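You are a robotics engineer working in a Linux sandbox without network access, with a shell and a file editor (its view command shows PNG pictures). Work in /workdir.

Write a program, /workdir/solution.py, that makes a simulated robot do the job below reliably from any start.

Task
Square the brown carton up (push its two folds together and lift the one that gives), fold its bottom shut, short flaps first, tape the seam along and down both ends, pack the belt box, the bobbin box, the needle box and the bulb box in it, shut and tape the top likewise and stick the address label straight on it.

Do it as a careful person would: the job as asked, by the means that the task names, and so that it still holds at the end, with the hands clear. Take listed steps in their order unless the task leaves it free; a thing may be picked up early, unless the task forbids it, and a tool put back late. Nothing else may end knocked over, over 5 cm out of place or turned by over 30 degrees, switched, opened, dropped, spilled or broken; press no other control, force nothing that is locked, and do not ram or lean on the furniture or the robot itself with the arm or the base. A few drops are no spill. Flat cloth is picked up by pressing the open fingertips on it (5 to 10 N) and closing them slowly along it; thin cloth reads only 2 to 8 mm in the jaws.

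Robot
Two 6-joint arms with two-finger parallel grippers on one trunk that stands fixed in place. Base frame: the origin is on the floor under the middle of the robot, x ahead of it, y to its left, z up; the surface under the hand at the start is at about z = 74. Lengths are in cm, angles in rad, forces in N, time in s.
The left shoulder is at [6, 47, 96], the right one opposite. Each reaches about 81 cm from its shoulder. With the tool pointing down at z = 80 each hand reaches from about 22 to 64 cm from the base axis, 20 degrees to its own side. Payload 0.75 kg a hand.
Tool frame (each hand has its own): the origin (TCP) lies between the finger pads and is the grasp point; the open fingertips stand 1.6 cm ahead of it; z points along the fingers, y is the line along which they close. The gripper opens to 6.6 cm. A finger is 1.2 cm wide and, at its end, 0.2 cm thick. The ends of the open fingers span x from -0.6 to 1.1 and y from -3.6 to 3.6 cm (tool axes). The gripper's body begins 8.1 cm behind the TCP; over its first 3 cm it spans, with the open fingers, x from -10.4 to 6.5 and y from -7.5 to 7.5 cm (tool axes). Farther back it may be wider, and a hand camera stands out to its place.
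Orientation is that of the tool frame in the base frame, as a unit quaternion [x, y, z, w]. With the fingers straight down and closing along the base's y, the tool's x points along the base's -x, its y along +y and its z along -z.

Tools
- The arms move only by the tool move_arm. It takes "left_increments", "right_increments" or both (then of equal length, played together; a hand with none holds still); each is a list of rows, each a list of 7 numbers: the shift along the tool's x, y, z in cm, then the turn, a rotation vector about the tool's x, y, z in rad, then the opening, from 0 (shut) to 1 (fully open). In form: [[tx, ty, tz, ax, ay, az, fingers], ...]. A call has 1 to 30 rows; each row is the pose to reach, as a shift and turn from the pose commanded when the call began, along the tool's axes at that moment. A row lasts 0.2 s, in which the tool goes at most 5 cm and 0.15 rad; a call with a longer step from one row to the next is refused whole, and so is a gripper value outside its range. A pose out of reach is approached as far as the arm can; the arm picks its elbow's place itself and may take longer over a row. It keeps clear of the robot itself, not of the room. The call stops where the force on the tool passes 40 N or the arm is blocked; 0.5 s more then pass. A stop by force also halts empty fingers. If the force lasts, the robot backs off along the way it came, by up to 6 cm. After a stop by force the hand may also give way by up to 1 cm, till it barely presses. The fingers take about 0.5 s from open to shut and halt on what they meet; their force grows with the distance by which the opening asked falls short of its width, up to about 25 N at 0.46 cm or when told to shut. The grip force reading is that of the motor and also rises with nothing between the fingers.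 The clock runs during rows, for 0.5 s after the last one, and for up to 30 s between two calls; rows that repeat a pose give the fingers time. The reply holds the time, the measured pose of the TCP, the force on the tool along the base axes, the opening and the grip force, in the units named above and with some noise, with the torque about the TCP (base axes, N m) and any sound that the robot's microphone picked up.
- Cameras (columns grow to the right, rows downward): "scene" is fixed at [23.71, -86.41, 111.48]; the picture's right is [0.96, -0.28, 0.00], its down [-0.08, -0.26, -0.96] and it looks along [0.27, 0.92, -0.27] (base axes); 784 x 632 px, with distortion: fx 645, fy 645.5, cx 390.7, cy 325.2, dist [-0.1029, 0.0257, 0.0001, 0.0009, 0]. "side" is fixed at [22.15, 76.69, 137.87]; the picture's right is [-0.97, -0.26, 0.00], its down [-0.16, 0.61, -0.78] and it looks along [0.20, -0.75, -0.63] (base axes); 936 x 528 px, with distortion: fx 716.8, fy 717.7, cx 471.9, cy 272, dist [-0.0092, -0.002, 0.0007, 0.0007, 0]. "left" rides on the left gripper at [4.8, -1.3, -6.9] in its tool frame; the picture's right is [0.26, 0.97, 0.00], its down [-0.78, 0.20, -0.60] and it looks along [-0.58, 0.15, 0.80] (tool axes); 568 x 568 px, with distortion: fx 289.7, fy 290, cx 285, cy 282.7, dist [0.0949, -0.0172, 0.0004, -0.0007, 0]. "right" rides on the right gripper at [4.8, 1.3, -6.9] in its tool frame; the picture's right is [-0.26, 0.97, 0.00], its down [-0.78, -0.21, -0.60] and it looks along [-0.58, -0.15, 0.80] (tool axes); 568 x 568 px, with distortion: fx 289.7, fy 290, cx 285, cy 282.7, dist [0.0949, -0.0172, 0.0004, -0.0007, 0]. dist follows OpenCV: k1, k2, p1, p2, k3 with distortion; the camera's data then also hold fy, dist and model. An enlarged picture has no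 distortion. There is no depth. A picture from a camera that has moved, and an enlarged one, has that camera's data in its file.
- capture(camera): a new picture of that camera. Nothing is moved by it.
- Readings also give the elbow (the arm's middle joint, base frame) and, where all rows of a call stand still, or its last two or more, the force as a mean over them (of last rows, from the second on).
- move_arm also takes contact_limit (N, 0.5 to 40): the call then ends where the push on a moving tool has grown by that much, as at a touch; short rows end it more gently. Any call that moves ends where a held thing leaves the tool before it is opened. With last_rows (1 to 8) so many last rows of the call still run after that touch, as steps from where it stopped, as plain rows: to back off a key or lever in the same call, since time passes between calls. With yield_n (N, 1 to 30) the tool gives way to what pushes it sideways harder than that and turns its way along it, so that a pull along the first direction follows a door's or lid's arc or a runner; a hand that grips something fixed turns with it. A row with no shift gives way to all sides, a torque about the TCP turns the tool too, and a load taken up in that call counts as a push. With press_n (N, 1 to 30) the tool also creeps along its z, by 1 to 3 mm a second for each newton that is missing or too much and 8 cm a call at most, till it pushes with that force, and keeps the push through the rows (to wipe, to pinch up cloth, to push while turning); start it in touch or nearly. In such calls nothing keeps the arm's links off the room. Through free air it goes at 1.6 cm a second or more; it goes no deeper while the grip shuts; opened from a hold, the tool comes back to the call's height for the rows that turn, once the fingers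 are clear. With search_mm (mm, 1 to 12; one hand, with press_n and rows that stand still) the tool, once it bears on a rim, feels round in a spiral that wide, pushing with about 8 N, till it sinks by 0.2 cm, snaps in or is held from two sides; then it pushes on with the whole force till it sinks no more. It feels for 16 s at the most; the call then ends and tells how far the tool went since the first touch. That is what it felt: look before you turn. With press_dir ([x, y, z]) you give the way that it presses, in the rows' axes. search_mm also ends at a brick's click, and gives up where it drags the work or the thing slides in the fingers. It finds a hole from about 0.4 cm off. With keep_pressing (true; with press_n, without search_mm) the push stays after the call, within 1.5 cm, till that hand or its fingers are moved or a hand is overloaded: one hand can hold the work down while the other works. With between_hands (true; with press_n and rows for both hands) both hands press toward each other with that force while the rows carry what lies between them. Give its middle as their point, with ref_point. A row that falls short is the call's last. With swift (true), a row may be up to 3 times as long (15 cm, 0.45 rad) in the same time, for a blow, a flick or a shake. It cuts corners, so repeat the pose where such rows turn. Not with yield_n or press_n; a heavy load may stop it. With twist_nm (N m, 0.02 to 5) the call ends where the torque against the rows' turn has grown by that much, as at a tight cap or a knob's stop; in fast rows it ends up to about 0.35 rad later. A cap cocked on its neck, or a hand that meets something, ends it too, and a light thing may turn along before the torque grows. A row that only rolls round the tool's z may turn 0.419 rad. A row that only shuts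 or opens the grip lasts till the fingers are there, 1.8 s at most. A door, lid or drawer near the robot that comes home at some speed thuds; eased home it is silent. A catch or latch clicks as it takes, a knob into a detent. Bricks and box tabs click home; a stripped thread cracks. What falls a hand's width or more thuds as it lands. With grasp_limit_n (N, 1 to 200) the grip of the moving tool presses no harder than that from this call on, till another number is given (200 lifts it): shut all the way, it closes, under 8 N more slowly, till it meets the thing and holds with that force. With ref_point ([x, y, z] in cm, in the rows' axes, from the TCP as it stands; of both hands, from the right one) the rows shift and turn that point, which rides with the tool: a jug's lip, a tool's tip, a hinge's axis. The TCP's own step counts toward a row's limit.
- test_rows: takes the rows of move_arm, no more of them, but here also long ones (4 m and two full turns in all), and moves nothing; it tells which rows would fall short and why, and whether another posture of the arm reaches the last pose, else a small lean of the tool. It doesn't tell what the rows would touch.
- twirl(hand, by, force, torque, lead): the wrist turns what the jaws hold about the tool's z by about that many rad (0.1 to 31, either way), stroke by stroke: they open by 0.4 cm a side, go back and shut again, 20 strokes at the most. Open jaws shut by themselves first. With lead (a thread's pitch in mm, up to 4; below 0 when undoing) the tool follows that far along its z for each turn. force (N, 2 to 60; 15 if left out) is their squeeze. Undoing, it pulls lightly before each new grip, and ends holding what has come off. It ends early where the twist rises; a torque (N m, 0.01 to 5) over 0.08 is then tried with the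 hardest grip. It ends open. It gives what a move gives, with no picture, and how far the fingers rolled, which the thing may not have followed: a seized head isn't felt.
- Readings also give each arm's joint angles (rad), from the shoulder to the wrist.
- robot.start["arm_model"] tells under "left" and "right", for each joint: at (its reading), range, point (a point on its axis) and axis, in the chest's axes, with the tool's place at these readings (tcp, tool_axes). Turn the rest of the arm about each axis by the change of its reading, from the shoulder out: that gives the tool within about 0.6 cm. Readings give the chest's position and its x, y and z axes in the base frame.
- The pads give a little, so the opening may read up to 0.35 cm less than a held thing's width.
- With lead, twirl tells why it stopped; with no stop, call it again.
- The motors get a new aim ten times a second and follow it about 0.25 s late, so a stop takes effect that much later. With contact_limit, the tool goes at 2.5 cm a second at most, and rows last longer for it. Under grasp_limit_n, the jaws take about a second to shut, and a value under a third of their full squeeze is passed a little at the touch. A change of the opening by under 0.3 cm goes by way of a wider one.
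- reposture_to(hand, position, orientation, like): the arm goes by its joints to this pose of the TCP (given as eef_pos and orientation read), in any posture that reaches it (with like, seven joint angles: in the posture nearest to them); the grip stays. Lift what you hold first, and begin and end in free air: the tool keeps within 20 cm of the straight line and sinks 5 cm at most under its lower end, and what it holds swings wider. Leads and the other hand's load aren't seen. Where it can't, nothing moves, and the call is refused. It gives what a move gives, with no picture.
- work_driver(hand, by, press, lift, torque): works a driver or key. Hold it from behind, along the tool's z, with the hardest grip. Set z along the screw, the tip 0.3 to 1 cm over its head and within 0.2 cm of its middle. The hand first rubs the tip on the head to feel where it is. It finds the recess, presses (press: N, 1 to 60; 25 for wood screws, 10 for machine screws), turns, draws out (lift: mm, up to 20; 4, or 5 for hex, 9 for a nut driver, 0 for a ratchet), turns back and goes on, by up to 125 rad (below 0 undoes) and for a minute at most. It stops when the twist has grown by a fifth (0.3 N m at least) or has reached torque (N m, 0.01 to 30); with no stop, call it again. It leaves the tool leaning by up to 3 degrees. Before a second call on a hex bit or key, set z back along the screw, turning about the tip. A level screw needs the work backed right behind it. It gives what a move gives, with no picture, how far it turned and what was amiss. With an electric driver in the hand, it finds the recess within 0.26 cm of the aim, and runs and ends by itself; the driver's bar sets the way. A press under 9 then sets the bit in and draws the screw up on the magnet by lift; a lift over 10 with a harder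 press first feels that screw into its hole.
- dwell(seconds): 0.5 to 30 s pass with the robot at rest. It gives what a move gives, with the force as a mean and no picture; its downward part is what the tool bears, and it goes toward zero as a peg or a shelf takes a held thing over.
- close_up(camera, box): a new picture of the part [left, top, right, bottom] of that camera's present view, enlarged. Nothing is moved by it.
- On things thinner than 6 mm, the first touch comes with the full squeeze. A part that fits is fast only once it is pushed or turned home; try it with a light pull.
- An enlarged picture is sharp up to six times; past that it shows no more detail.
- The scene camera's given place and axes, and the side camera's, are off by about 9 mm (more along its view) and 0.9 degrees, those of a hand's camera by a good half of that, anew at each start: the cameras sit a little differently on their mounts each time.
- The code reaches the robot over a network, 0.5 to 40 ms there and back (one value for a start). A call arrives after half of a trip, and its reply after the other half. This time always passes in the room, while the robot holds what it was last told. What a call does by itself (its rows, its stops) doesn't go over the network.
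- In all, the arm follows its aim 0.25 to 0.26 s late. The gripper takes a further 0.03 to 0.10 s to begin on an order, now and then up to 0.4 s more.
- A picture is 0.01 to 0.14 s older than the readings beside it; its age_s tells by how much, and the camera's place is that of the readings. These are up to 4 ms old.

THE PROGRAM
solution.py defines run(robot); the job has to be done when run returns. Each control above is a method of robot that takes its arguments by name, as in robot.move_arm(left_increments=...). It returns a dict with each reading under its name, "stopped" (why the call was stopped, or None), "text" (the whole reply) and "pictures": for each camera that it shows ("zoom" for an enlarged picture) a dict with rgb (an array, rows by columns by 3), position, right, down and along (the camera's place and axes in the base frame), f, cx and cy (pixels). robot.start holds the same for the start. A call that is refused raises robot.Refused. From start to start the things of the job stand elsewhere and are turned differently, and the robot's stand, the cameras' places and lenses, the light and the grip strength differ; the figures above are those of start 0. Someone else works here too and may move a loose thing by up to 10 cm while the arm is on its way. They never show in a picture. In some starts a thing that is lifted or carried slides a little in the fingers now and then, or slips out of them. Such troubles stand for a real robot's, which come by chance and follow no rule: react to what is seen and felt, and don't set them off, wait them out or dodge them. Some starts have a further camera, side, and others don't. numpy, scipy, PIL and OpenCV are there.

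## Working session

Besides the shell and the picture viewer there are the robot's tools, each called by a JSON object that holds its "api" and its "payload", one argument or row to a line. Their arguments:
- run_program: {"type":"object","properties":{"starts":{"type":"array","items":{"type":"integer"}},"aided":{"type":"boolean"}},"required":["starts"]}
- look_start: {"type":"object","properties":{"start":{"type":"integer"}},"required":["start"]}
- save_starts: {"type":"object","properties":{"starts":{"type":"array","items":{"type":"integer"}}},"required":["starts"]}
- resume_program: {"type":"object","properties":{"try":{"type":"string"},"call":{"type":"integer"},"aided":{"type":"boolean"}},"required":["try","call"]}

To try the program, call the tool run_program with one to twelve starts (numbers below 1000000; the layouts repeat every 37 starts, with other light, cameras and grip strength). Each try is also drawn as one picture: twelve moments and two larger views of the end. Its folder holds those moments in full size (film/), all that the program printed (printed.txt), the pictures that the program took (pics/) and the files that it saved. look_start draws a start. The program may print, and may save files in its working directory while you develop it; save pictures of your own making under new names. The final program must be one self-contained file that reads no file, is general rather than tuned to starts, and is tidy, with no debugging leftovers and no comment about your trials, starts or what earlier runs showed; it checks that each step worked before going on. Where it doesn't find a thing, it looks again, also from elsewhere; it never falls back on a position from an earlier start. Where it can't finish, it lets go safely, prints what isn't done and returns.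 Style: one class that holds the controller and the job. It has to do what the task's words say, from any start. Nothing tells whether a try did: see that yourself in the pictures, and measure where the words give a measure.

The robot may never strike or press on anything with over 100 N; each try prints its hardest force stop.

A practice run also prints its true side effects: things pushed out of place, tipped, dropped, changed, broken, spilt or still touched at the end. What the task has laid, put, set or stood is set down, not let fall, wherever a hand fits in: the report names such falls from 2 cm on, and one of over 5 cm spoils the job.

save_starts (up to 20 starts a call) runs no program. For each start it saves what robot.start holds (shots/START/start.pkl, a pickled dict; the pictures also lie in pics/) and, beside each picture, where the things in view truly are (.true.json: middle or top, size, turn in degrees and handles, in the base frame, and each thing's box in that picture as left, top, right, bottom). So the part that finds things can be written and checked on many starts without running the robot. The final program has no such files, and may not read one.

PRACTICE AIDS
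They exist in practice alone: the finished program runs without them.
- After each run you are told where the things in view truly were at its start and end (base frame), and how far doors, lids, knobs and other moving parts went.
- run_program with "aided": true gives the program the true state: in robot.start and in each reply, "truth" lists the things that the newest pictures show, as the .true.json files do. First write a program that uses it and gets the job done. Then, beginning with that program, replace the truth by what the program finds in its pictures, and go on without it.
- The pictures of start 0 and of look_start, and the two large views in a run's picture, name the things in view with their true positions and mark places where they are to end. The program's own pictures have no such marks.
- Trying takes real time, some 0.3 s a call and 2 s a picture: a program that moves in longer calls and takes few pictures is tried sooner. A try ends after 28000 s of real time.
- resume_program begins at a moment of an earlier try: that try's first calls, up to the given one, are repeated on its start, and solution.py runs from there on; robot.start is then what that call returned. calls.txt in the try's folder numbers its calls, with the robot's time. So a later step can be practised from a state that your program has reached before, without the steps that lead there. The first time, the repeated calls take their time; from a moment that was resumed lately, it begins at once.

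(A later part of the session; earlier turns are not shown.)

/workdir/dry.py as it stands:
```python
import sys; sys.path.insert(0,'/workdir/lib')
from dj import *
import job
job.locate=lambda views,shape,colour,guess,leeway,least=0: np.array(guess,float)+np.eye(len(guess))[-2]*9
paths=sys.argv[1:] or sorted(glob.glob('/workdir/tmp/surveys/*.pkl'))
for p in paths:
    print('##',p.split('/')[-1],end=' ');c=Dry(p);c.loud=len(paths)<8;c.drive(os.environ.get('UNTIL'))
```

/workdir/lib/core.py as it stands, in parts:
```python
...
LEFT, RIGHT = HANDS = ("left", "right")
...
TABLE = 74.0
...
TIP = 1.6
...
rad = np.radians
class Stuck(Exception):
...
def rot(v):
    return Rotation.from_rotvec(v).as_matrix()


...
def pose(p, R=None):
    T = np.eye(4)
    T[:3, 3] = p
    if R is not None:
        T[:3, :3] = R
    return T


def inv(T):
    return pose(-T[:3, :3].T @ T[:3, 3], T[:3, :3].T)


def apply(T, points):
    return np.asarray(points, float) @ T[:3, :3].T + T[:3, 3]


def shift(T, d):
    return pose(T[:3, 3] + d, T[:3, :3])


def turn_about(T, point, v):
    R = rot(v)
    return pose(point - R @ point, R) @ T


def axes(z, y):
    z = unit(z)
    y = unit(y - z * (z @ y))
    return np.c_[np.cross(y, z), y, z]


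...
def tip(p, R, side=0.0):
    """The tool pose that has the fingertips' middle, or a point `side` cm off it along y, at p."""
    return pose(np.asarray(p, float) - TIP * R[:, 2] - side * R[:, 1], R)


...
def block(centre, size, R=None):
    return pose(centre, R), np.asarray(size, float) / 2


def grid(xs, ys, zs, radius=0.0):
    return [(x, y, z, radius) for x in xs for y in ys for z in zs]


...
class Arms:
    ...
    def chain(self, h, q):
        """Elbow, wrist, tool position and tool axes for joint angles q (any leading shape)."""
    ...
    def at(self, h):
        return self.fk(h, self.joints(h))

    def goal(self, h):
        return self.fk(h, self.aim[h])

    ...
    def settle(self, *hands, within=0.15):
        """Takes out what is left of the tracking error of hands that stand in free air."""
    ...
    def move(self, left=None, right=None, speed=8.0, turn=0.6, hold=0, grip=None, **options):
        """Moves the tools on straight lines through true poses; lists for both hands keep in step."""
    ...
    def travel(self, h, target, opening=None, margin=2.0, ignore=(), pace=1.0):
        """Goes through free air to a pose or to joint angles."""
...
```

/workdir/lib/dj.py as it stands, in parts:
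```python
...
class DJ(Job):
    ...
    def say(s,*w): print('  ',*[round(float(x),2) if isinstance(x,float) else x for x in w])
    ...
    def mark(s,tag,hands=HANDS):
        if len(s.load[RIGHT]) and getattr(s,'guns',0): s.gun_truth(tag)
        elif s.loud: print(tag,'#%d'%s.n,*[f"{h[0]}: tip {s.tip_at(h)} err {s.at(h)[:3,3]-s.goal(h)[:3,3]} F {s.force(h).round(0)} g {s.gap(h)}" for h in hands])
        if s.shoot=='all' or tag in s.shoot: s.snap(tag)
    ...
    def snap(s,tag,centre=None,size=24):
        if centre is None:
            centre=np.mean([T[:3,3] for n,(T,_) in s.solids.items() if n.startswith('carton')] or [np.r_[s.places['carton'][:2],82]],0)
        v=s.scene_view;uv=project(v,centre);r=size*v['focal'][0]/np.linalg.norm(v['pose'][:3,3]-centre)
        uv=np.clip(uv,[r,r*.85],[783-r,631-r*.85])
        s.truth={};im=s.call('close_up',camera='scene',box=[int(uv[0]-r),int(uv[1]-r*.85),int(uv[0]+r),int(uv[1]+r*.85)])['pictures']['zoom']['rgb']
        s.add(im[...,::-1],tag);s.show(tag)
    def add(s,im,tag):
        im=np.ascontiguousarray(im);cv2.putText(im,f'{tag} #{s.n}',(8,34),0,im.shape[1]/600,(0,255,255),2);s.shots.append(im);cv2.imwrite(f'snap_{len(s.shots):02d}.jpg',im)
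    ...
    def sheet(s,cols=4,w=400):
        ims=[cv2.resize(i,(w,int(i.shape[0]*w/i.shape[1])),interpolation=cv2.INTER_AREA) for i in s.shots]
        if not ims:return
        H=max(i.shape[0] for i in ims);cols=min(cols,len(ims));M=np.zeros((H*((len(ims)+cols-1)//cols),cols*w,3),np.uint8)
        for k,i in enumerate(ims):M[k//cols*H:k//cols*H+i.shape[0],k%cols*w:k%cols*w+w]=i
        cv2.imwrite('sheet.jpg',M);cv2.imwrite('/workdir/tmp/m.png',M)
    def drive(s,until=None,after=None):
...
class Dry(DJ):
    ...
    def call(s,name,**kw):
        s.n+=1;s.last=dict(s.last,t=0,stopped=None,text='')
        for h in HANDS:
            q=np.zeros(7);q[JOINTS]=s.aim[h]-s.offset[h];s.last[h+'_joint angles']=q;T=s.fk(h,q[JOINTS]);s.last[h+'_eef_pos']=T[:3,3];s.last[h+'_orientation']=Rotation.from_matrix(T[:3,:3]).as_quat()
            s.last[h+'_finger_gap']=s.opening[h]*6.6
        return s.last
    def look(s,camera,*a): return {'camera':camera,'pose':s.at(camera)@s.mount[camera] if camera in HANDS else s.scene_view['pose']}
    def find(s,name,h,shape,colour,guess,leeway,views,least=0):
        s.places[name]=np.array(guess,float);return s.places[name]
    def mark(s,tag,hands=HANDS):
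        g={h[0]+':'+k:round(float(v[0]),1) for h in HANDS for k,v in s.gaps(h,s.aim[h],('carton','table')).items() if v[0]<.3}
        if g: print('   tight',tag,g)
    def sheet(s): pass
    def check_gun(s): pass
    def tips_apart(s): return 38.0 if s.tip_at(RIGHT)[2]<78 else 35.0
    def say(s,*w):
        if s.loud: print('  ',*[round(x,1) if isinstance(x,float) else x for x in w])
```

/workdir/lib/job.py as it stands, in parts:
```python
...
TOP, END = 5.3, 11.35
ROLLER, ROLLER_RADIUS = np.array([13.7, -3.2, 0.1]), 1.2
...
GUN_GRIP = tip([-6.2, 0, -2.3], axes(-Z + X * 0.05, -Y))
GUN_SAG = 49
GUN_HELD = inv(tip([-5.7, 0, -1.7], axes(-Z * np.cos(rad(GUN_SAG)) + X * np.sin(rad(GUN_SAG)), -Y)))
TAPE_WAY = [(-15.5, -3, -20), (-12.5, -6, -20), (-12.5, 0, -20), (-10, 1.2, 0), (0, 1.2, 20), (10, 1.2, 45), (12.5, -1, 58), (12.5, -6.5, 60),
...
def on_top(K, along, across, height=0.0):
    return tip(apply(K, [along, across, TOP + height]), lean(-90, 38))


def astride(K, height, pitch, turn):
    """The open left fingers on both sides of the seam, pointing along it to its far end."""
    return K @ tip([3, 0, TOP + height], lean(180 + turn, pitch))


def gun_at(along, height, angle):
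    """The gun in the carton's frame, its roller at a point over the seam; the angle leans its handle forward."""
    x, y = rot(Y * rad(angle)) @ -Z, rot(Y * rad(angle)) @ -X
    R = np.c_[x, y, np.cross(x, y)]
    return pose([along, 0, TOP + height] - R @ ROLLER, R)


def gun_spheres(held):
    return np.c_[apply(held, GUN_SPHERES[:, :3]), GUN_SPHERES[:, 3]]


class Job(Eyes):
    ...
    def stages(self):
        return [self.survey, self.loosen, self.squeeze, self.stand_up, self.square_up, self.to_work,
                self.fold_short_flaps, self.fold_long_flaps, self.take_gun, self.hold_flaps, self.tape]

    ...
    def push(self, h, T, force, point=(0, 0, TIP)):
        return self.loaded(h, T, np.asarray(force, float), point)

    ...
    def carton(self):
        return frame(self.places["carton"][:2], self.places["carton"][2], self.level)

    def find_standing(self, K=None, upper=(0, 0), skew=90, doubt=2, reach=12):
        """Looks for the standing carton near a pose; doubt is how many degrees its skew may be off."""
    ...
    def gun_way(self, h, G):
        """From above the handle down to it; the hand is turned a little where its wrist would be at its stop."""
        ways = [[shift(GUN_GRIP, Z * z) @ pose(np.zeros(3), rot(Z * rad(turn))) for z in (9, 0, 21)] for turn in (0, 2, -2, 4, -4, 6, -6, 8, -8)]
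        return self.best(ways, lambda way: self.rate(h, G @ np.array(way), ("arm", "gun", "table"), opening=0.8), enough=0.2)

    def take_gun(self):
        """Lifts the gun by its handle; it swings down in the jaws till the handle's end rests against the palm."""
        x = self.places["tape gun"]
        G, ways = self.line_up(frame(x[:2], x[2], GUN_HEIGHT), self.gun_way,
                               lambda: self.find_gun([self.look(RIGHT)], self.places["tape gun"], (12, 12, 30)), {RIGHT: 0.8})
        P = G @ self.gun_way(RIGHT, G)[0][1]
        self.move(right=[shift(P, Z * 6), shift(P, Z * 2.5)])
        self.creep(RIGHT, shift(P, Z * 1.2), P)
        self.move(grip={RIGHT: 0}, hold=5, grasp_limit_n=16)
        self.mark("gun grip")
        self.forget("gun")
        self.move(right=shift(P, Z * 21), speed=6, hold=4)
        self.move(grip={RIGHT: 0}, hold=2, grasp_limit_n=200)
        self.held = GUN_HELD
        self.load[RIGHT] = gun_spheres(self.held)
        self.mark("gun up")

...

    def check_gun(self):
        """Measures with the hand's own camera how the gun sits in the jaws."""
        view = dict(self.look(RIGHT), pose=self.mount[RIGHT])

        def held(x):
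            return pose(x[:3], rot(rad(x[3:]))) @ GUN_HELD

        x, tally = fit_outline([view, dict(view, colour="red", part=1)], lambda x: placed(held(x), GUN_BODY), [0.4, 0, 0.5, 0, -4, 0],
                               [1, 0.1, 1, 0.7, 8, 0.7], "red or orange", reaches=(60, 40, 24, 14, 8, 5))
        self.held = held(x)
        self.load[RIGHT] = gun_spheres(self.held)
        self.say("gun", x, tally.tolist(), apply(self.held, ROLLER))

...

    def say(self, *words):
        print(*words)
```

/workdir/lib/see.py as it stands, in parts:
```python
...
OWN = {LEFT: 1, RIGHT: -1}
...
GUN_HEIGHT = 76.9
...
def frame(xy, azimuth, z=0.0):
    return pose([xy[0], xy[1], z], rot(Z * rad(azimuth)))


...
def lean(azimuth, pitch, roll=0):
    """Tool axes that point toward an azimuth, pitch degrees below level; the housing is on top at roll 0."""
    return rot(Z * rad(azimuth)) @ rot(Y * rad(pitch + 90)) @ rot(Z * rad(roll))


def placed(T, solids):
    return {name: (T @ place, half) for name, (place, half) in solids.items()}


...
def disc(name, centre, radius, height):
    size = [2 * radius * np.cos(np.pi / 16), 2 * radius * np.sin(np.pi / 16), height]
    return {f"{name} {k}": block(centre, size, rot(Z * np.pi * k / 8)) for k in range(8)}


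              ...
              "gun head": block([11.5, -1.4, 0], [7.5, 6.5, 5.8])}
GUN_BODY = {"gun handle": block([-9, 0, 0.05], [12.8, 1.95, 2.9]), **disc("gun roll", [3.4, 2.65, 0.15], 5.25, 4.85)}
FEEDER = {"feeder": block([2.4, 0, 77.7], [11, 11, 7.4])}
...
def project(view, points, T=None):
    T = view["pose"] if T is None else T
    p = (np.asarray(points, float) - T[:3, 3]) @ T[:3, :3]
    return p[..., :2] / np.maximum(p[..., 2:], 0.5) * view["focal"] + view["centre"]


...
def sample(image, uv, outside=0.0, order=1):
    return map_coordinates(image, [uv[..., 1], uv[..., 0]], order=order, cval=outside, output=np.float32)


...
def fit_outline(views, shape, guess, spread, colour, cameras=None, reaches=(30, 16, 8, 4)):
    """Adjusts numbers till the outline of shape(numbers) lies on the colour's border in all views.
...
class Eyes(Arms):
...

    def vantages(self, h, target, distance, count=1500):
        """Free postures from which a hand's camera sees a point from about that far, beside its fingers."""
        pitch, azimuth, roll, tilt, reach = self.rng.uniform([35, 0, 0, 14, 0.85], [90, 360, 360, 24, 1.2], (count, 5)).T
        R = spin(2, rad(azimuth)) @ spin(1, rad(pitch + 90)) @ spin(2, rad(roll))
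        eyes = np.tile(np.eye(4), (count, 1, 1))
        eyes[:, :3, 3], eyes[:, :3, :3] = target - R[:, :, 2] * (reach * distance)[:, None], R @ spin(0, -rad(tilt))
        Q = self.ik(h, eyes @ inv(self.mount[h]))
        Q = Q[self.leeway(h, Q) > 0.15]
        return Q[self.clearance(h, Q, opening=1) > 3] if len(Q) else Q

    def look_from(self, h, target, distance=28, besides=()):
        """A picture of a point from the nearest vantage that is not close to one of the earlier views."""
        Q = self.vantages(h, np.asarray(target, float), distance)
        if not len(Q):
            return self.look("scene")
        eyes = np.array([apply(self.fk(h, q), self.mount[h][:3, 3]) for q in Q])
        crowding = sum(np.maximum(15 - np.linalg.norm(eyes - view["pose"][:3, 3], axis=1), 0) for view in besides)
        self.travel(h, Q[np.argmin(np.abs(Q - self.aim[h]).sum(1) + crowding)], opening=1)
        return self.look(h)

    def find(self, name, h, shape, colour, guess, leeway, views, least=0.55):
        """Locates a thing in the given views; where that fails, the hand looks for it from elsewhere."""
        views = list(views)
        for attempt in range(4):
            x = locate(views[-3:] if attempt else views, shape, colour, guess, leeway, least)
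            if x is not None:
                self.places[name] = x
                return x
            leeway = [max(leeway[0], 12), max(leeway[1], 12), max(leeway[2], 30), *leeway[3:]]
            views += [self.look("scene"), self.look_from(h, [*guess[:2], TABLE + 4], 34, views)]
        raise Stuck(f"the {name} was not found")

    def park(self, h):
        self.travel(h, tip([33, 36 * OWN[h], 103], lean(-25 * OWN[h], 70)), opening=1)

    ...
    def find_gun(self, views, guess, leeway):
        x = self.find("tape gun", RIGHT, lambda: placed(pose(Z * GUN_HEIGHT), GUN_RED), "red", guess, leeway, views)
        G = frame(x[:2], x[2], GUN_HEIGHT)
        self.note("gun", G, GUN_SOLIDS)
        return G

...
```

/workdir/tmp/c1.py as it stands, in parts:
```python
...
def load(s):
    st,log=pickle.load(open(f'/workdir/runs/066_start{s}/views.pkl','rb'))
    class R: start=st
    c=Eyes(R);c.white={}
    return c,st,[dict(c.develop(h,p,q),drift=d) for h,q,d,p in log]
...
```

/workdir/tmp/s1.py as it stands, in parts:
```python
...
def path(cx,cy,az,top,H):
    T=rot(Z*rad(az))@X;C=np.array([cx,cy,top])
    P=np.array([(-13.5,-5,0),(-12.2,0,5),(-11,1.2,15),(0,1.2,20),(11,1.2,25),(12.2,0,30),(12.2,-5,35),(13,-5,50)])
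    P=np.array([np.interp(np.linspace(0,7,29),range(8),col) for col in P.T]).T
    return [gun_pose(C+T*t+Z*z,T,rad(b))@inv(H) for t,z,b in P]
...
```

```bash
cd /workdir; python - <<'E'
import re
s=open('lib/job.py').read()
a=s.index('    def check_gun(self):');b=s.index('    def say(self')
new='''    def sight_gun(self):
        """Measures with the left camera how the gun sits in the right jaws."""
        view = self.look(LEFT)
        view["pose"] = inv(self.at(RIGHT)) @ view["pose"]

        def held(x):
            return pose(x[:3], rot(rad(x[3:]))) @ GUN_HELD

        x, tally = fit_outline([view, dict(view, colour="red", part=1)], lambda x: placed(held(x), GUN_BODY), np.zeros(6),
                               [0.6, 0.1, 0.6, 2, 8, 2], "red or orange", reaches=(40, 24, 14, 8, 5, 4))
        self.held = held(x)
        self.load[RIGHT] = gun_spheres(self.held)
        self.say("gun", x, tally.tolist())

    def roll(self, K, *steps, speed=4):
        """Leads the roller through steps of place, height, the gun's angle, and the push along the seam and down."""
        return self.move(right=[self.push(RIGHT, K @ gun_at(along, height, angle) @ inv(self.held), K[:3, 0] * ahead - Z * down, apply(self.held, ROLLER))
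                                for along, height, angle, ahead, down in (np.r_[step, 0, 0][:5] for step in steps)], speed=speed, turn=0.4)

    def lay(self, K, rips, approach, stroke, retreat):
        """Rolls a stretch of tape on; where the roll is not heard to give enough, it goes over it again a little to one side."""
        self.heard = []
        for side in (0, 0.8, -0.8, 0, 1.6, -1.6):
            T = K @ pose(Y * side)
            self.roll(T, *approach, speed=7)
            self.settle(RIGHT)
            self.mark("approach")
            self.roll(T, *stroke)
            self.mark("stroke")
            self.say("heard", self.heard)
            if self.heard.count("rip") >= rips:
                return T
            self.roll(T, *retreat)
        raise Stuck("the tape does not stick")

    def tape(self):
        """Rolls the tape up the far end, along the seam and down the near end, and pulls it over the blade."""
        K, wall, top = self.carton(), END + ROLLER_RADIUS, ROLLER_RADIUS
        self.travel(RIGHT, K @ gun_at(-15, 2.5, -10) @ inv(self.held), pace=0.6, margin=1)
        self.sight_gun()
        clear = [(-wall, -0.8, -20), (-15, -0.8, -20)]
        self.lay(K, 2, [(-15.5, 0, -15), (-15, -5.3, -20)], [(-wall, -5.3, -20, 2), (-wall, -5.3, -20, 6), (-wall, -0.8, -20, 6)], clear)
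        self.roll(K, clear[0], (-wall - 0.7, top + 1.3, -10), (-10.3, top + 1.3, 0))
        self.sight_gun()
        T = self.lay(K, 3, [(-10.3, top + 1.2, 0)], [(-10.3, top, 0, 0, 8), (-2.5, top, 6, 1, 8)], [(-2.5, top + 1.5, 6), (-10.3, top + 1.5, 0)])
        self.move(left=shift(self.goal(LEFT), Z * 7))
        self.travel(LEFT, on_top(K, 2, -6, 3), opening=0, margin=1)
        self.move(left=self.push(LEFT, on_top(K, 2, -6), -12 * Z), speed=5)
        T = self.lay(T, 4, [(-2.5, top + 0.5, 10)], [(-2.5, top, 10, 0, 8), (10.3, top, 45, 1, 8)], [(10.3, top + 1.5, 45), (-2.5, top + 1.5, 10)])
        self.roll(T, (10.3, top + 0.8, 45), (wall + 0.8, top + 0.6, 55))
        self.lay(T, 2, [(wall + 0.8, -1.2, 60)], [(wall, -1.2, 60, -6.5), (wall, -6, 60, -6.5, 1)], [(wall + 1, -6, 60)])
        self.heard = []
        self.roll(K, (wall, -6, 50), (14, -7, 30), (19, -7, 30))
        self.mark("cut")
        self.say("heard", self.heard)
        self.roll(K, (18, 5, 30), speed=8)
        self.say("heard", self.heard)

'''
s=s[:a]+new+s[b:]
s=s.replace("tip([3, 0, TOP + height], lean(180 + turn, pitch))","tip([4.5, 0, TOP + height], lean(180 + turn, pitch))")
s=s.replace('''self.move(grip={RIGHT: 0}, hold=5, grasp_limit_n=16)''','''self.move(grip={RIGHT: 0}, hold=3, grasp_limit_n=200)''').replace('''        self.move(grip={RIGHT: 0}, hold=2, grasp_limit_n=200)
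        self.held = GUN_HELD''','''        self.held = GUN_HELD''')
open('lib/job.py','w').write(s)
s=open('lib/see.py').read()
s=s.replace('''GUN_BODY = {"gun handle": block([-9, 0, 0.05], [12.8, 1.95, 2.9]), **disc("gun roll", [3.4, 2.65, 0.15], 5.25, 4.85)}''',
'''GUN_BODY = {"gun handle": block([-9, 0, 0.05], [12.8, 1.95, 2.9]), **disc("gun roll", [3.4, 2.65, 0.15], 5.25, 4.85),
            "gun roller": block([13.9, -3.4, 0.1], [2.2, 2.2, 4.8]), "gun tape": block([10.45, 0.65, 0.1], [10.5, 0.05, 4.8], rot(Z * rad(-62.2)))}''')
open('lib/see.py','w').write(s)
s=open('lib/dj.py').read()
s=s.replace("def check_gun(s): pass","def sight_gun(s): pass")
s=s.replace("s.n+=1;s.last=dict(s.last,t=0,stopped=None,text='')","s.n+=1;s.last=dict(s.last,t=0,stopped=None,text='');s.heard=['rip']*5+['snap']")
open('lib/dj.py','w').write(s)
E
cat > solution.py <<'E'
import sys; sys.path.insert(0,'/workdir/lib')
from dj import *
def run(robot):
    c=DJ(robot);c.guns=1;c.shoot=('held','stroke','cut');c.drive('tape');c.snap('end');c.sheet()
E
python dry.py runs/081_start3/take_gun.pkl
```

```text
## take_gun.pkl    standing [ 39.7  -8.9 147.   90.   90.   54.   90.   54. ]
   heard ['rip', 'rip', 'rip', 'rip', 'rip', 'snap']
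   heard ['rip', 'rip', 'rip', 'rip', 'rip', 'snap']
   heard ['rip', 'rip', 'rip', 'rip', 'rip', 'snap']
   heard ['rip', 'rip', 'rip', 'rip', 'rip', 'snap']
   heard ['rip', 'rip', 'rip', 'rip', 'rip', 'snap']
   heard ['rip', 'rip', 'rip', 'rip', 'rip', 'snap']
real 0s
```

{"api": "resume_program", "payload": {
  "try": "081_start3",
  "call": 221,
  "aided": true
}}

```text
start 3: the program ran to its end; ended at 487 s after 76 calls; force stops 0; side effects: pk carton back bottom is still touched; pk gun is still touched; picture: runs/082_start3/film.png
truly, at the start (base frame, cm): brown carton middle [49.9, 3.3, 74.2], turned -92.0 degrees; belt box middle [59.5, 30.8, 75.9], turned -90.0 degrees; brown carton inside top [45.4, 3.5, 81.8], turned -92.0 degrees; bobbin box middle [51.0, 30.7, 75.8], turned -95.0 degrees; needle box middle [41.2, 35.8, 75.6], turned -4.0 degrees; bulb box middle [40.8, 27.3, 76.1], turned 1.0 degrees; address label middle [71.2, -20.6, 81.5], turned -88.0 degrees; brown carton back bottom flap middle [40.6, -11.4, 75.1], turned to 0.0 degrees (shut 90.0, open 0.0); brown carton right bottom flap middle [40.9, -14.9, 74.4], turned to -0.0 degrees (shut 90.0, open 0.0); brown carton front bottom flap middle [41.0, 3.6, 74.2], turned to 0.0 degrees (shut 90.0, open 0.0); brown carton back wall middle [49.5, -11.6, 75.1], turned to 178.0 degrees (shut 90.0, open 0.0); brown carton left bottom flap middle [41.5, 7.1, 74.8], turned to 0.0 degrees (shut 90.0, open 0.0); brown carton right wall middle [49.4, -15.2, 74.4], turned to 2.0 degrees (shut 90.0, open 0.0); brown carton left wall middle [50.0, 6.8, 74.8], turned to 2.0 degrees (shut 90.0, open 0.0); brown carton back top flap middle [58.3, -11.9, 75.1], turned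 to 0.0 degrees (shut 90.0, open 0.0); brown carton right top flap middle [57.8, -15.4, 74.4], turned to -0.0 degrees (shut 90.0, open 0.0)
truly, at the end (base frame, cm): brown carton middle [35.7, -13.9, 86.6], turned -36.0 degrees; belt box middle [59.5, 30.8, 75.9], turned -90.0 degrees; brown carton inside top [40.3, -7.7, 91.1], turned -36.0 degrees; bobbin box middle [51.0, 30.7, 75.8], turned -95.0 degrees; needle box middle [41.2, 35.8, 75.6], turned -4.0 degrees; bulb box middle [40.8, 27.3, 76.1], turned 1.0 degrees; address label middle [71.2, -20.6, 81.5], turned -88.0 degrees; brown carton back bottom flap middle [42.8, -4.7, 91.7], turned to 90.5 degrees (shut 90.0, open 0.0); brown carton back wall middle [45.0, -1.6, 86.6], turned to 91.1 degrees (shut 90.0, open 0.0); brown carton left bottom flap middle [34.4, -3.4, 91.1], turned to 92.9 degrees (shut 90.0, open 0.0); red tape gun middle [23.0, 4.7, 99.2], turned -34.0 degrees; brown carton front bottom flap middle [38.0, -10.8, 91.7], turned to 90.4 degrees (shut 90.0, open 0.0); brown carton right bottom flap middle [46.4, -12.0, 91.0], turned to 95.1 degrees (shut 90.0, open 0.0); brown carton left wall middle [31.4, -1.1, 86.6], turned to 88.9 degrees (shut 90.0, open 0.0); brown carton back top flap middle [45.0, -1.7, 77.8], turned to 1.2 degrees (shut 90.0, open 0.0); brown carton right wall middle [49.4, -14.3, 86.6], turned to 88.9 degrees (shut 90.0, open 0.0)
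truly, parts that move: brown carton back bottom flap turns from 90 (shut) to 0 (open) degrees: 0 at the start, -1.4 to 90.6 on the way, 90.5 at the end; brown carton right bottom flap turns from 90 (shut) to 0 (open) degrees: -0 at the start, -0 to 101.4 on the way, 95.1 at the end; brown carton front bottom flap turns from 90 (shut) to 0 (open) degrees: 0 at the start, -1.4 to 90.6 on the way, 90.4 at the end; brown carton back wall turns from 90 (shut) to 0 (open) degrees: 178 at the start, 90.5 to 178 on the way, 91.1 at the end; brown carton left bottom flap turns from 90 (shut) to 0 (open) degrees: 0 at the start, 0 to 100.6 on the way, 92.9 at the end; brown carton right wall turns from 90 (shut) to 0 (open) degrees: 2 at the start, 2 to 89.5 on the way, 88.9 at the end; brown carton left wall turns from 90 (shut) to 0 (open) degrees: 2 at the start, 2 to 89.5 on the way, 88.9 at the end; brown carton back top flap turns from 90 (shut) to 0 (open) degrees: 0 at the start, 0 to 1.8 on the way, 1.2 at the end
 [1.6 0. ] b -16 K [-0.1 -0.8] 1 g 2.29
   T stroke [36.1, -14.3, 86.6]y-36.0t90 bbf:90 fbf:90 lbf:93 rbf:95 rw:89
   heard ['rip']
   ! 246 ['heard: snap']
approach #249 roller est [-15.1   0.8  -5.3] true [-15.9   0.4  -6. ] axis [ 2.3 -0.9] b -17 K [-0.2 -0.8] 1 g 2.2
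   ! 250 ['heard: rip']
stroke   #252 roller est [-11.5   1.1  -0.4] true [-12.8   0.6  -1.6] axis [ 2.1 -0.9] b -17 K [-0.2 -0.8] 1 g 2.27
   T stroke [36.1, -14.3, 86.6]y-36.0t90 bbf:90 fbf:90 lbf:93 rbf:95 rw:89
   heard ['rip', 'snap', 'rip']
   gun [ 0.   0.  -0.1  1.8 -7.3 -0.3] [[206, 235], [4, 12]]
approach #261 roller est [-10.4   0.1   2.5] true [-10.6   0.3   2.4] axis [-0.  -0.1] b 0 K [-0.2 -0.8] 1 g 2.18
   ! 262 ['heard: rip, rip, rip']
stroke   #264 roller est [-2.4 -0.1  1.5] true [-2.4  0.4  1.5] axis [0.4 0. ] b 5 K [-0.1 -0.9] 1 g 2.17
   T stroke [36.1, -14.3, 86.6]y-36.0t90 bbf:91 fbf:90 lbf:94 rbf:95 rw:89
   heard ['rip', 'rip', 'rip']
   ! 266 ['heard: rip']
approach #272 roller est [-2.5  0.1  1.6] true [-2.9  0.8  1.6] axis [-0.1  0.9] b 9 K [ 0.5 -1. ] 1 g 2.17
   ! 273 ['heard: rip, rip, rip']
   ! 274 ['heard: rip, rip']
stroke   #275 roller est [11.1  0.2  0.6] true [9.  0.9 1.4] axis [1.7 1. ] b 47 K [ 0.5 -1. ] 1 g 2.27
   T stroke [35.7, -13.8, 86.6]y-36.0t90 bbf:91 fbf:90 lbf:94 rbf:95 rw:89
   heard ['rip', 'rip', 'rip', 'rip', 'rip']
   ! 277 ['heard: rip']
approach #282 roller est [13.5 -0.2 -1.6] true [12.8 -0.  -1.8] axis [ 0.6 -0. ] b 59 K [ 0.5 -1. ] 1 g 2.17
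   ! 283 ['heard: rip']
stroke   #284 roller est [11.8 -0.1 -5.6] true [12.2 -0.3 -7.1] axis [ 0.4 -0.2] b 54 K [ 0.5 -1. ] 1 g 2.28
   T stroke [35.7, -13.8, 86.6]y-36.0t90 bbf:90 fbf:90 lbf:93 rbf:95 rw:89
   heard ['rip']
approach #289 roller est [13.3  0.9 -1.1] true [13.6  0.9 -2.7] axis [0.1 0.2] b 54 K [ 0.5 -1. ] 1 g 2.27
   ! 290 ['heard: rip']
stroke   #291 roller est [11.8  1.  -5.4] true [12.4  0.9 -6.9] axis [0.7 0.2] b 54 K [ 0.3 -1. ] 1 g 2.28
   T stroke [35.7, -13.9, 86.6]y-36.0t90 bbf:90 fbf:90 lbf:93 rbf:95 rw:89
   heard ['rip', 'rip']
cut      #294 roller est [19.   0.1 -6.4] true [19.7  0.1 -7.1] axis [ 0.4 -0.9] b 25 K [ 0.3 -1. ] 1 g 2.27
   T cut [35.7, -13.9, 86.6]y-36.0t90 bbf:90 fbf:90 lbf:93 rbf:95 rw:89
   heard []
STUCK a pose is out of the right hand's reach ['tape:533', 'roll:494', 'push:154', 'loaded:201']
   T stuck [35.7, -13.9, 86.6]y-36.0t90 bbf:90 fbf:90 lbf:93 rbf:95 rw:89
real 130s
   T end [35.7, -13.9, 86.6]y-36.0t90 bbf:90 fbf:90 lbf:93 rbf:95 rw:89
```

```bash
cd /workdir; head -24 runs/082_start3/printed.txt
```

```text
resume /workdir/runs/081_start3/take_gun.pkl 0.06
   standing [ 40.   -8.7 142.9  90.   90.   55.   90.2  53.5]
held     #229 roller est [-41.7  12.6  -9.5] true [-40.6  13.7 -10.2] axis [-29.3  35.2] b 28 K [-0.1 -0.8] 1 g 2.17
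   T held [36.0, -14.3, 86.6]y-36.0t90 bbf:91 fbf:90 lbf:93 rbf:95 rw:89
== hold_flaps #231 t410
   gun [-0.3  0.  -0.5 -0.1 -5.4 -1.1] [[226, 261], [15, 16]]
approach #240 roller est [-14.8   0.3  -5.8] true [-14.8   0.5  -6. ] axis [1.4 1.1] b -20 K [-0.1 -0.8] 1 g 2.17
   ! 241 ['heard: rip']
stroke   #243 roller est [-11.2   0.3  -0.6] true [-12.8   0.1  -1.8] axis [1.6 0. ] b -16 K [-0.1 -0.8] 1 g 2.29
   T stroke [36.1, -14.3, 86.6]y-36.0t90 bbf:90 fbf:90 lbf:93 rbf:95 rw:89
   heard ['rip']
   ! 246 ['heard: snap']
approach #249 roller est [-15.1   0.8  -5.3] true [-15.9   0.4  -6. ] axis [ 2.3 -0.9] b -17 K [-0.2 -0.8] 1 g 2.2
   ! 250 ['heard: rip']
stroke   #252 roller est [-11.5   1.1  -0.4] true [-12.8   0.6  -1.6] axis [ 2.1 -0.9] b -17 K [-0.2 -0.8] 1 g 2.27
   T stroke [36.1, -14.3, 86.6]y-36.0t90 bbf:90 fbf:90 lbf:93 rbf:95 rw:89
   heard ['rip', 'snap', 'rip']
   gun [ 0.   0.  -0.1  1.8 -7.3 -0.3] [[206, 235], [4, 12]]
approach #261 roller est [-10.4   0.1   2.5] true [-10.6   0.3   2.4] axis [-0.  -0.1] b 0 K [-0.2 -0.8] 1 g 2.18
   ! 262 ['heard: rip, rip, rip']
stroke   #264 roller est [-2.4 -0.1  1.5] true [-2.4  0.4  1.5] axis [0.4 0. ] b 5 K [-0.1 -0.9] 1 g 2.17
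   T stroke [36.1, -14.3, 86.6]y-36.0t90 bbf:91 fbf:90 lbf:94 rbf:95 rw:89
   heard ['rip', 'rip', 'rip']
   ! 266 ['heard: rip']
```

View /workdir/tmp/m.png

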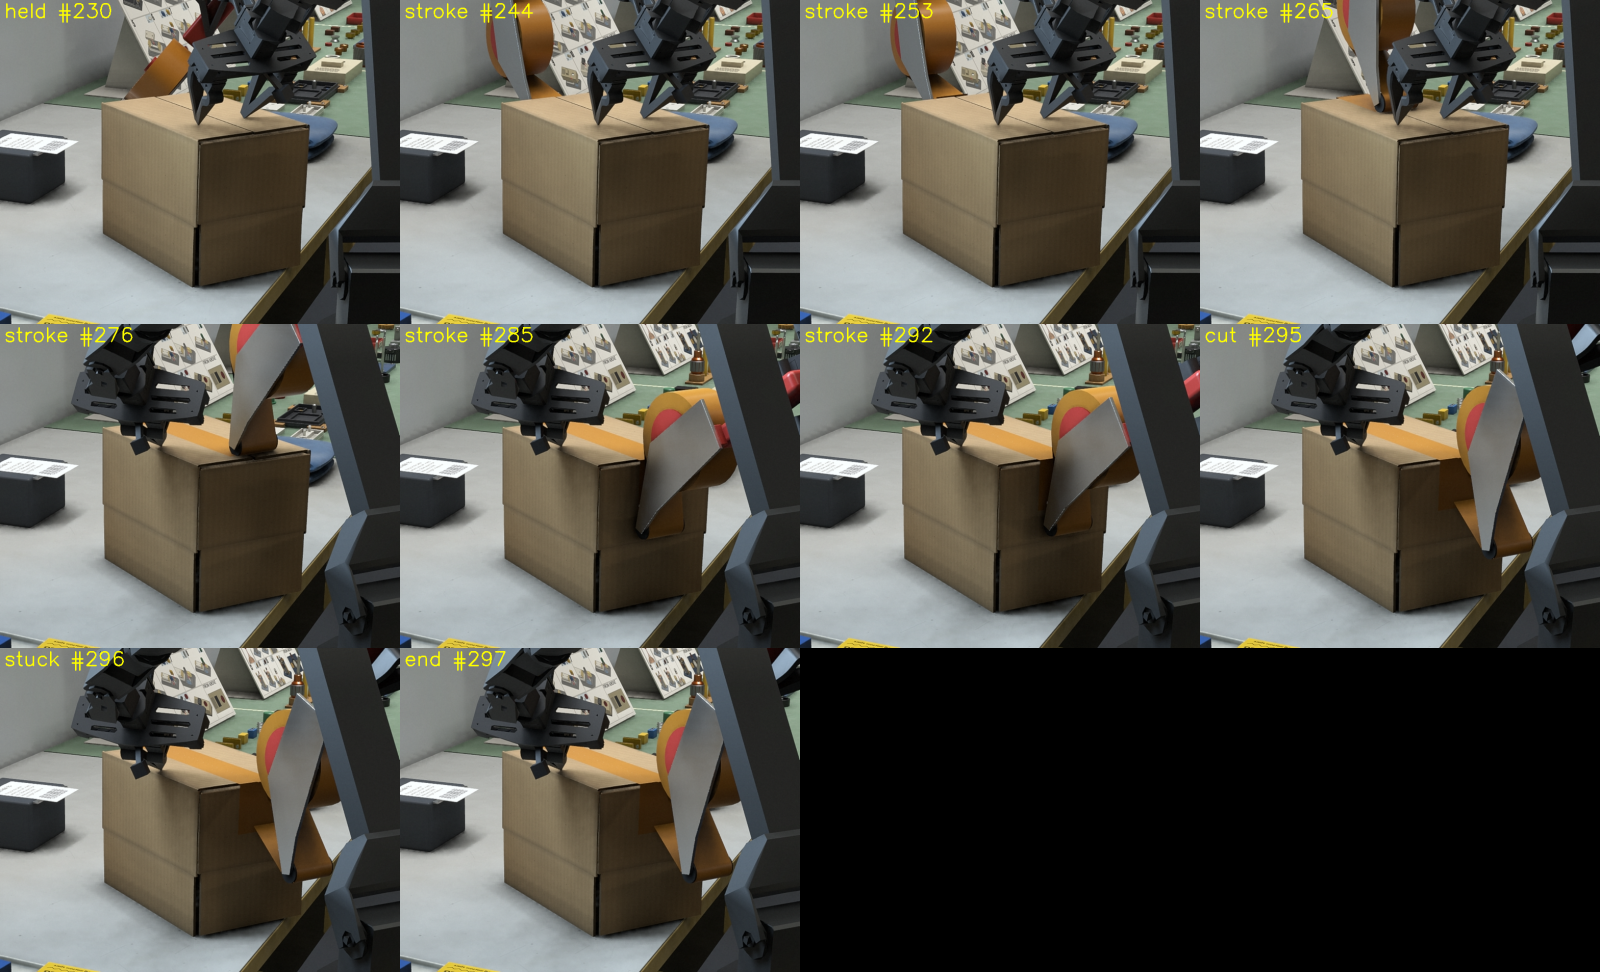

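```bash
cd /workdir; cat > tmp/h2.py <<'E'
import sys; sys.path.insert(0,'/workdir/lib')
from dj import *
D=pickle.load(open('runs/082_start3/guns.pkl','rb'))
ims=[]
for i in (1,2,3,5,6,10,12,13):
    tag,v,T,Gt,K,Kt,vl=D[i];im=np.ascontiguousarray(v['rgb'][...,::-1]);cv2.putText(im,f'{i} {tag}',(8,30),0,1,(0,255,255),2);ims.append(cv2.resize(im,(400,400)))
cv2.imwrite('tmp/m.png',np.vstack([np.hstack(ims[:4]),np.hstack(ims[4:])]))
E
python tmp/h2.py
```

```text
(no output)
```

View /workdir/tmp/m.png

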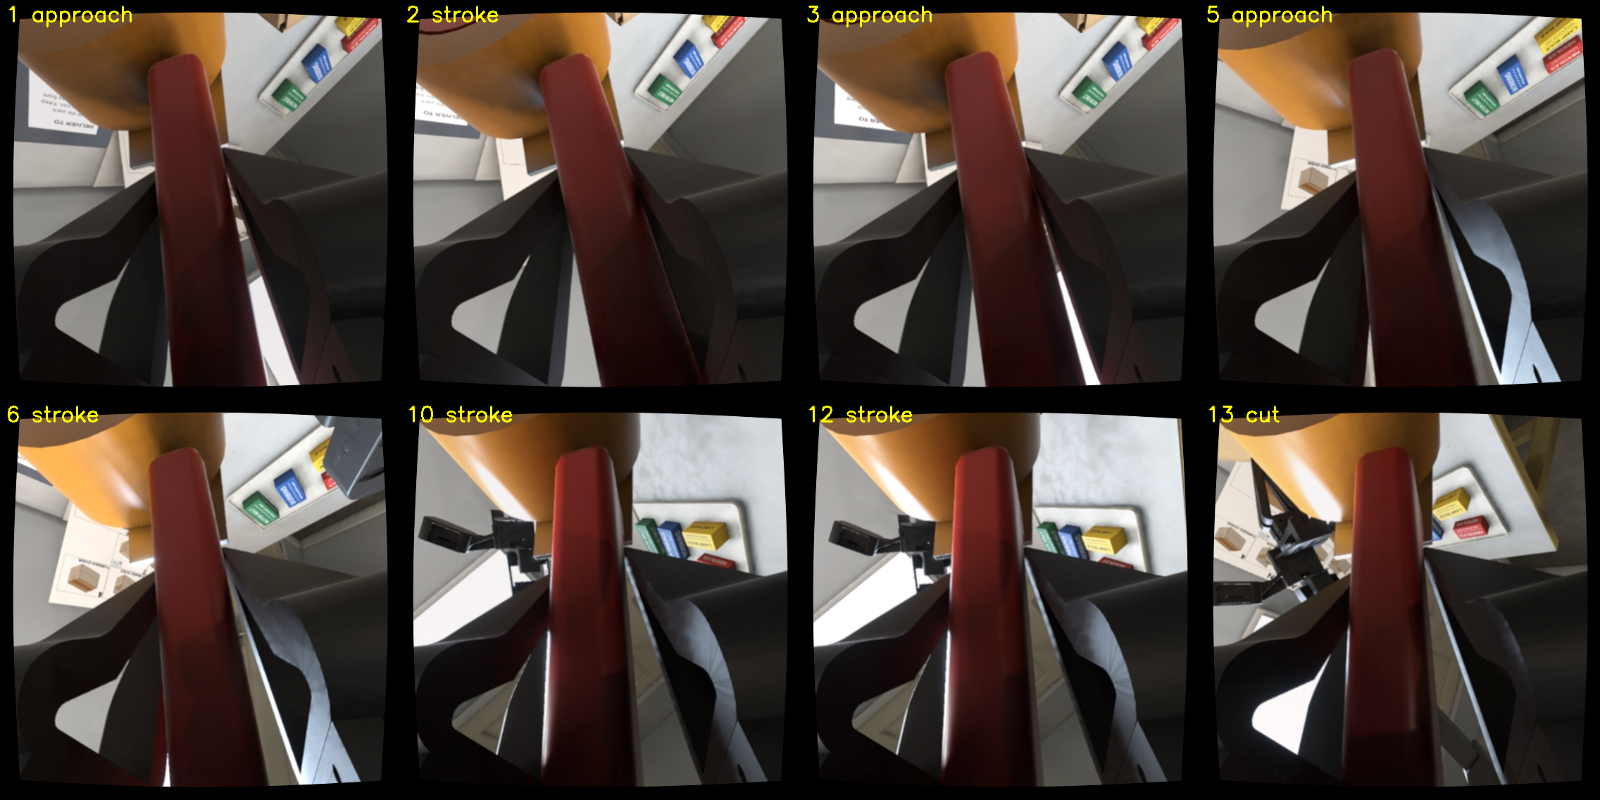

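```bash
cd /workdir
python - <<'E'
s=open('lib/job.py').read()
a=s.index('    def lay(self');b=s.index('    def say(self')
new='''    def lay(self, K, rips, approach, stroke, retreat):
        """Rolls a stretch of tape on; where the roll is not heard to unwind, it goes over it again a little to one side."""
        for side in (0, 0.9, -0.9, 0, 1.7, -1.7):
            T = K @ pose(Y * side)
            self.roll(T, *approach, speed=7)
            self.settle(RIGHT)
            self.mark("approach")
            self.heard = []
            self.roll(T, *stroke)
            self.mark("stroke")
            if self.heard.count("rip") >= rips:
                return T
            self.roll(T, *retreat)
        raise Stuck("the tape does not stick")

    def tape(self):
        """Rolls the tape up the far end, along the seam and down the near end, and cuts it."""
        K, wall, top = self.carton(), END + ROLLER_RADIUS, ROLLER_RADIUS
        self.travel(RIGHT, K @ gun_at(-15, 2.5, -10) @ inv(self.held), pace=0.6, margin=1)
        self.sight_gun()
        self.lay(K, 1, [(-15.5, 0, -15), (-15, -5, -20)], [(-wall, -5, -20, 2), (-wall, -5, -20, 6), (-wall, -0.5, -20, 6), (-wall, 0.5, -20, 4)],
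                 [(-wall, 0.5, -20), (-15, 0.5, -20)])
        self.roll(K, (-wall, 1, -20), (-wall - 0.3, top + 1.3, -10), (-10.5, top + 1.3, 0))
        self.sight_gun()
        T = self.lay(K, 2, [(-10.5, top + 1.2, 0)], [(-10.5, top, 0, 0, 8), (-2.5, top, 6, 1, 8), (-2.5, top, 6, 0, 8)],
                     [(-2.5, top + 1.5, 6), (-10.5, top + 1.5, 0)])
        self.move(left=shift(self.goal(LEFT), Z * 7))
        self.travel(LEFT, on_top(K, 2, -6, 3), opening=0, margin=1)
        self.move(left=self.push(LEFT, on_top(K, 2, -6), -12 * Z), speed=5)
        T = self.lay(T, 2, [], [(-2.5, top, 8, 0, 8), (10.3, top, 42, 1, 8), (12.3, top, 45, 1, 6)],
                     [(11.5, top + 1.5, 45), (-2.5, top + 1.5, 8)])
        self.roll(T, (wall, top + 0.3, 48), (wall + 1.2, top, 55))
        self.lay(T, 1, [(wall + 1.2, -0.4, 60)], [(wall, -0.4, 60, -6.5), (wall, -5.7, 60, -6.5, 1)], [(wall + 1.2, -5.7, 60)])
        self.heard = []
        for at in ((wall, -6.5, 50), (wall + 0.5, -7, 38), (wall + 1, -7, 28), (wall + 2, -7, 20), (17, -7, 20), (19, -5, 20), (19, -2, 20), (19, 1, 15), (18, 3, 10)):
            self.roll(K, at)
            self.say(at, self.heard)
        self.mark("cut")
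        self.move(left=shift(self.goal(LEFT), Z * 7))

    def return_gun(self):
        """Sets the gun's head down where it lay and lowers the handle, which swings back in the jaws."""
        x = self.places["tape gun"]
        G = frame(x[:2], x[2], GUN_HEIGHT)
        R, pad = (G @ self.gun_way(RIGHT, G)[0][1])[:3, :3], np.array([0, 0, 1.0])
        sag = np.arcsin(-(R @ self.held[:3, 0])[2])
        grips = [apply(turn_about(G, apply(G, GUN_NOSE), G[:3, 1] * a) @ inv(self.held), pad) for a in np.linspace(sag, 0, 6)]
        arc = [pose(np.maximum(p - R @ pad, [-99, -99, TABLE + TIP + 0.6]), R) for p in grips]
        self.travel(RIGHT, shift(arc[0], Z * 4), pace=0.6, margin=1)
        self.settle(RIGHT)
        self.mark("over its place")
        self.move(right=arc, speed=5, hold=1)
        self.mark("laid")
        self.move(grip={RIGHT: 0.8}, hold=2)
        self.load[RIGHT] = np.zeros((0, 4))
        self.move(right=shift(arc[-1], Z * 10))
        self.find_gun([self.look(RIGHT)], x, (6, 6, 20))

    def bare_spots(self):
        """Looks along the seam and at both ends; gives the spots whose colour does not differ from the board beside them."""
        self.park(LEFT)
        K, bare = self.find_standing(upper=(90, 90)), []
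        faces = [(h, K @ pose([OWN[h] * END, 0, TOP - 2.7], axes(X * OWN[h], Y)), (-1.3, 1.3)) for h in HANDS]
        for h, F, spots in faces + [(LEFT, K @ pose(Z * TOP), np.linspace(-9.7, 9.7, 7))]:
            view = self.look_from(h, F[:3, 3], 27, facing=F[:3, 2])
            for spot in spots:
                def blueness(across):
                    uv = project(view, apply(F, np.array(grid(spot + np.linspace(-0.5, 0.5, 5), across, (0,)))[:, :3]))
                    red, blue = (sample(view["rgb"][..., k], uv[sample(view["hidden"], uv, 1, 0) == 0]) for k in (0, 2))
                    return np.median(blue / (red + 1))

                self.say(h, spot, blueness(np.linspace(-1.3, 1.3, 6)), blueness(np.r_[-6:-3.9:0.5, 4:6.1:0.5]))
            self.add(view["rgb"][..., ::-1], "tape")
        return bare

'''
s=s[:a]+new+s[b:]
s=s.replace("self.hold_flaps, self.tape]","self.hold_flaps, self.tape, self.return_gun, self.bare_spots]")
s=s.replace("GUN_SAG = 49\n","GUN_SAG, GUN_NOSE = 49, np.array([15, -3.2, -2.9])\n")
s=s.replace('''            self.roll(T, *approach, speed=7)
            self.settle(RIGHT)
''','''            if approach:
                self.roll(T, *approach, speed=7)
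                self.settle(RIGHT)
''')
open('lib/job.py','w').write(s)
s=open('lib/see.py').read()
a=s.index('    def look_from(');b=s.index('    def find(self')
s=s[:a]+'''    def look_from(self, h, target, distance=28, besides=(), facing=Z):
        """A picture of a point from the nearest vantage that faces it well and is not close to one of the earlier views."""
        Q = self.vantages(h, np.asarray(target, float), distance)
        if not len(Q):
            return self.look("scene")
        p, R = self.chain(h, Q)[2:]
        eyes = p + R @ self.mount[h][:3, 3]
        crowding = sum(np.maximum(15 - np.linalg.norm(eyes - view["pose"][:3, 3], axis=1), 0) for view in besides)
        slant = np.maximum(0.6 - (eyes - target) @ facing / np.linalg.norm(eyes - target, axis=1), 0)
        self.travel(h, Q[np.argmin(np.abs(Q - self.aim[h]).sum(1) + crowding + 40 * slant)], opening=1)
        return self.look(h)

'''+s[b:]
s=s.replace("self.rng.uniform([35, 0, 0, 14, 0.85]","self.rng.uniform([pitch, 0, 0, 14, 0.85]").replace("def vantages(self, h, target, distance, count=1500):","def vantages(self, h, target, distance, count=1500, pitch=35):")
s=s.replace("Q = self.vantages(h, np.asarray(target, float), distance)\n","Q = self.vantages(h, np.asarray(target, float), distance, 4000, 10 + 25 * facing[2])\n")
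open('lib/see.py','w').write(s)
E
cat > solution.py <<'E'
import sys; sys.path.insert(0,'/workdir/lib')
from dj import *
def run(robot):
    c=DJ(robot);c.guns=1;c.shoot=('cut',);c.drive('bare_spots');c.sheet()
E
UNTIL=return_gun python dry.py runs/082_start3/hold_flaps.pkl | tail -3
```

```text
   (19, 1, 15) ['rip', 'rip', 'rip', 'rip', 'rip', 'snap']
   (18, 3, 10) ['rip', 'rip', 'rip', 'rip', 'rip', 'snap']
real 0s
```

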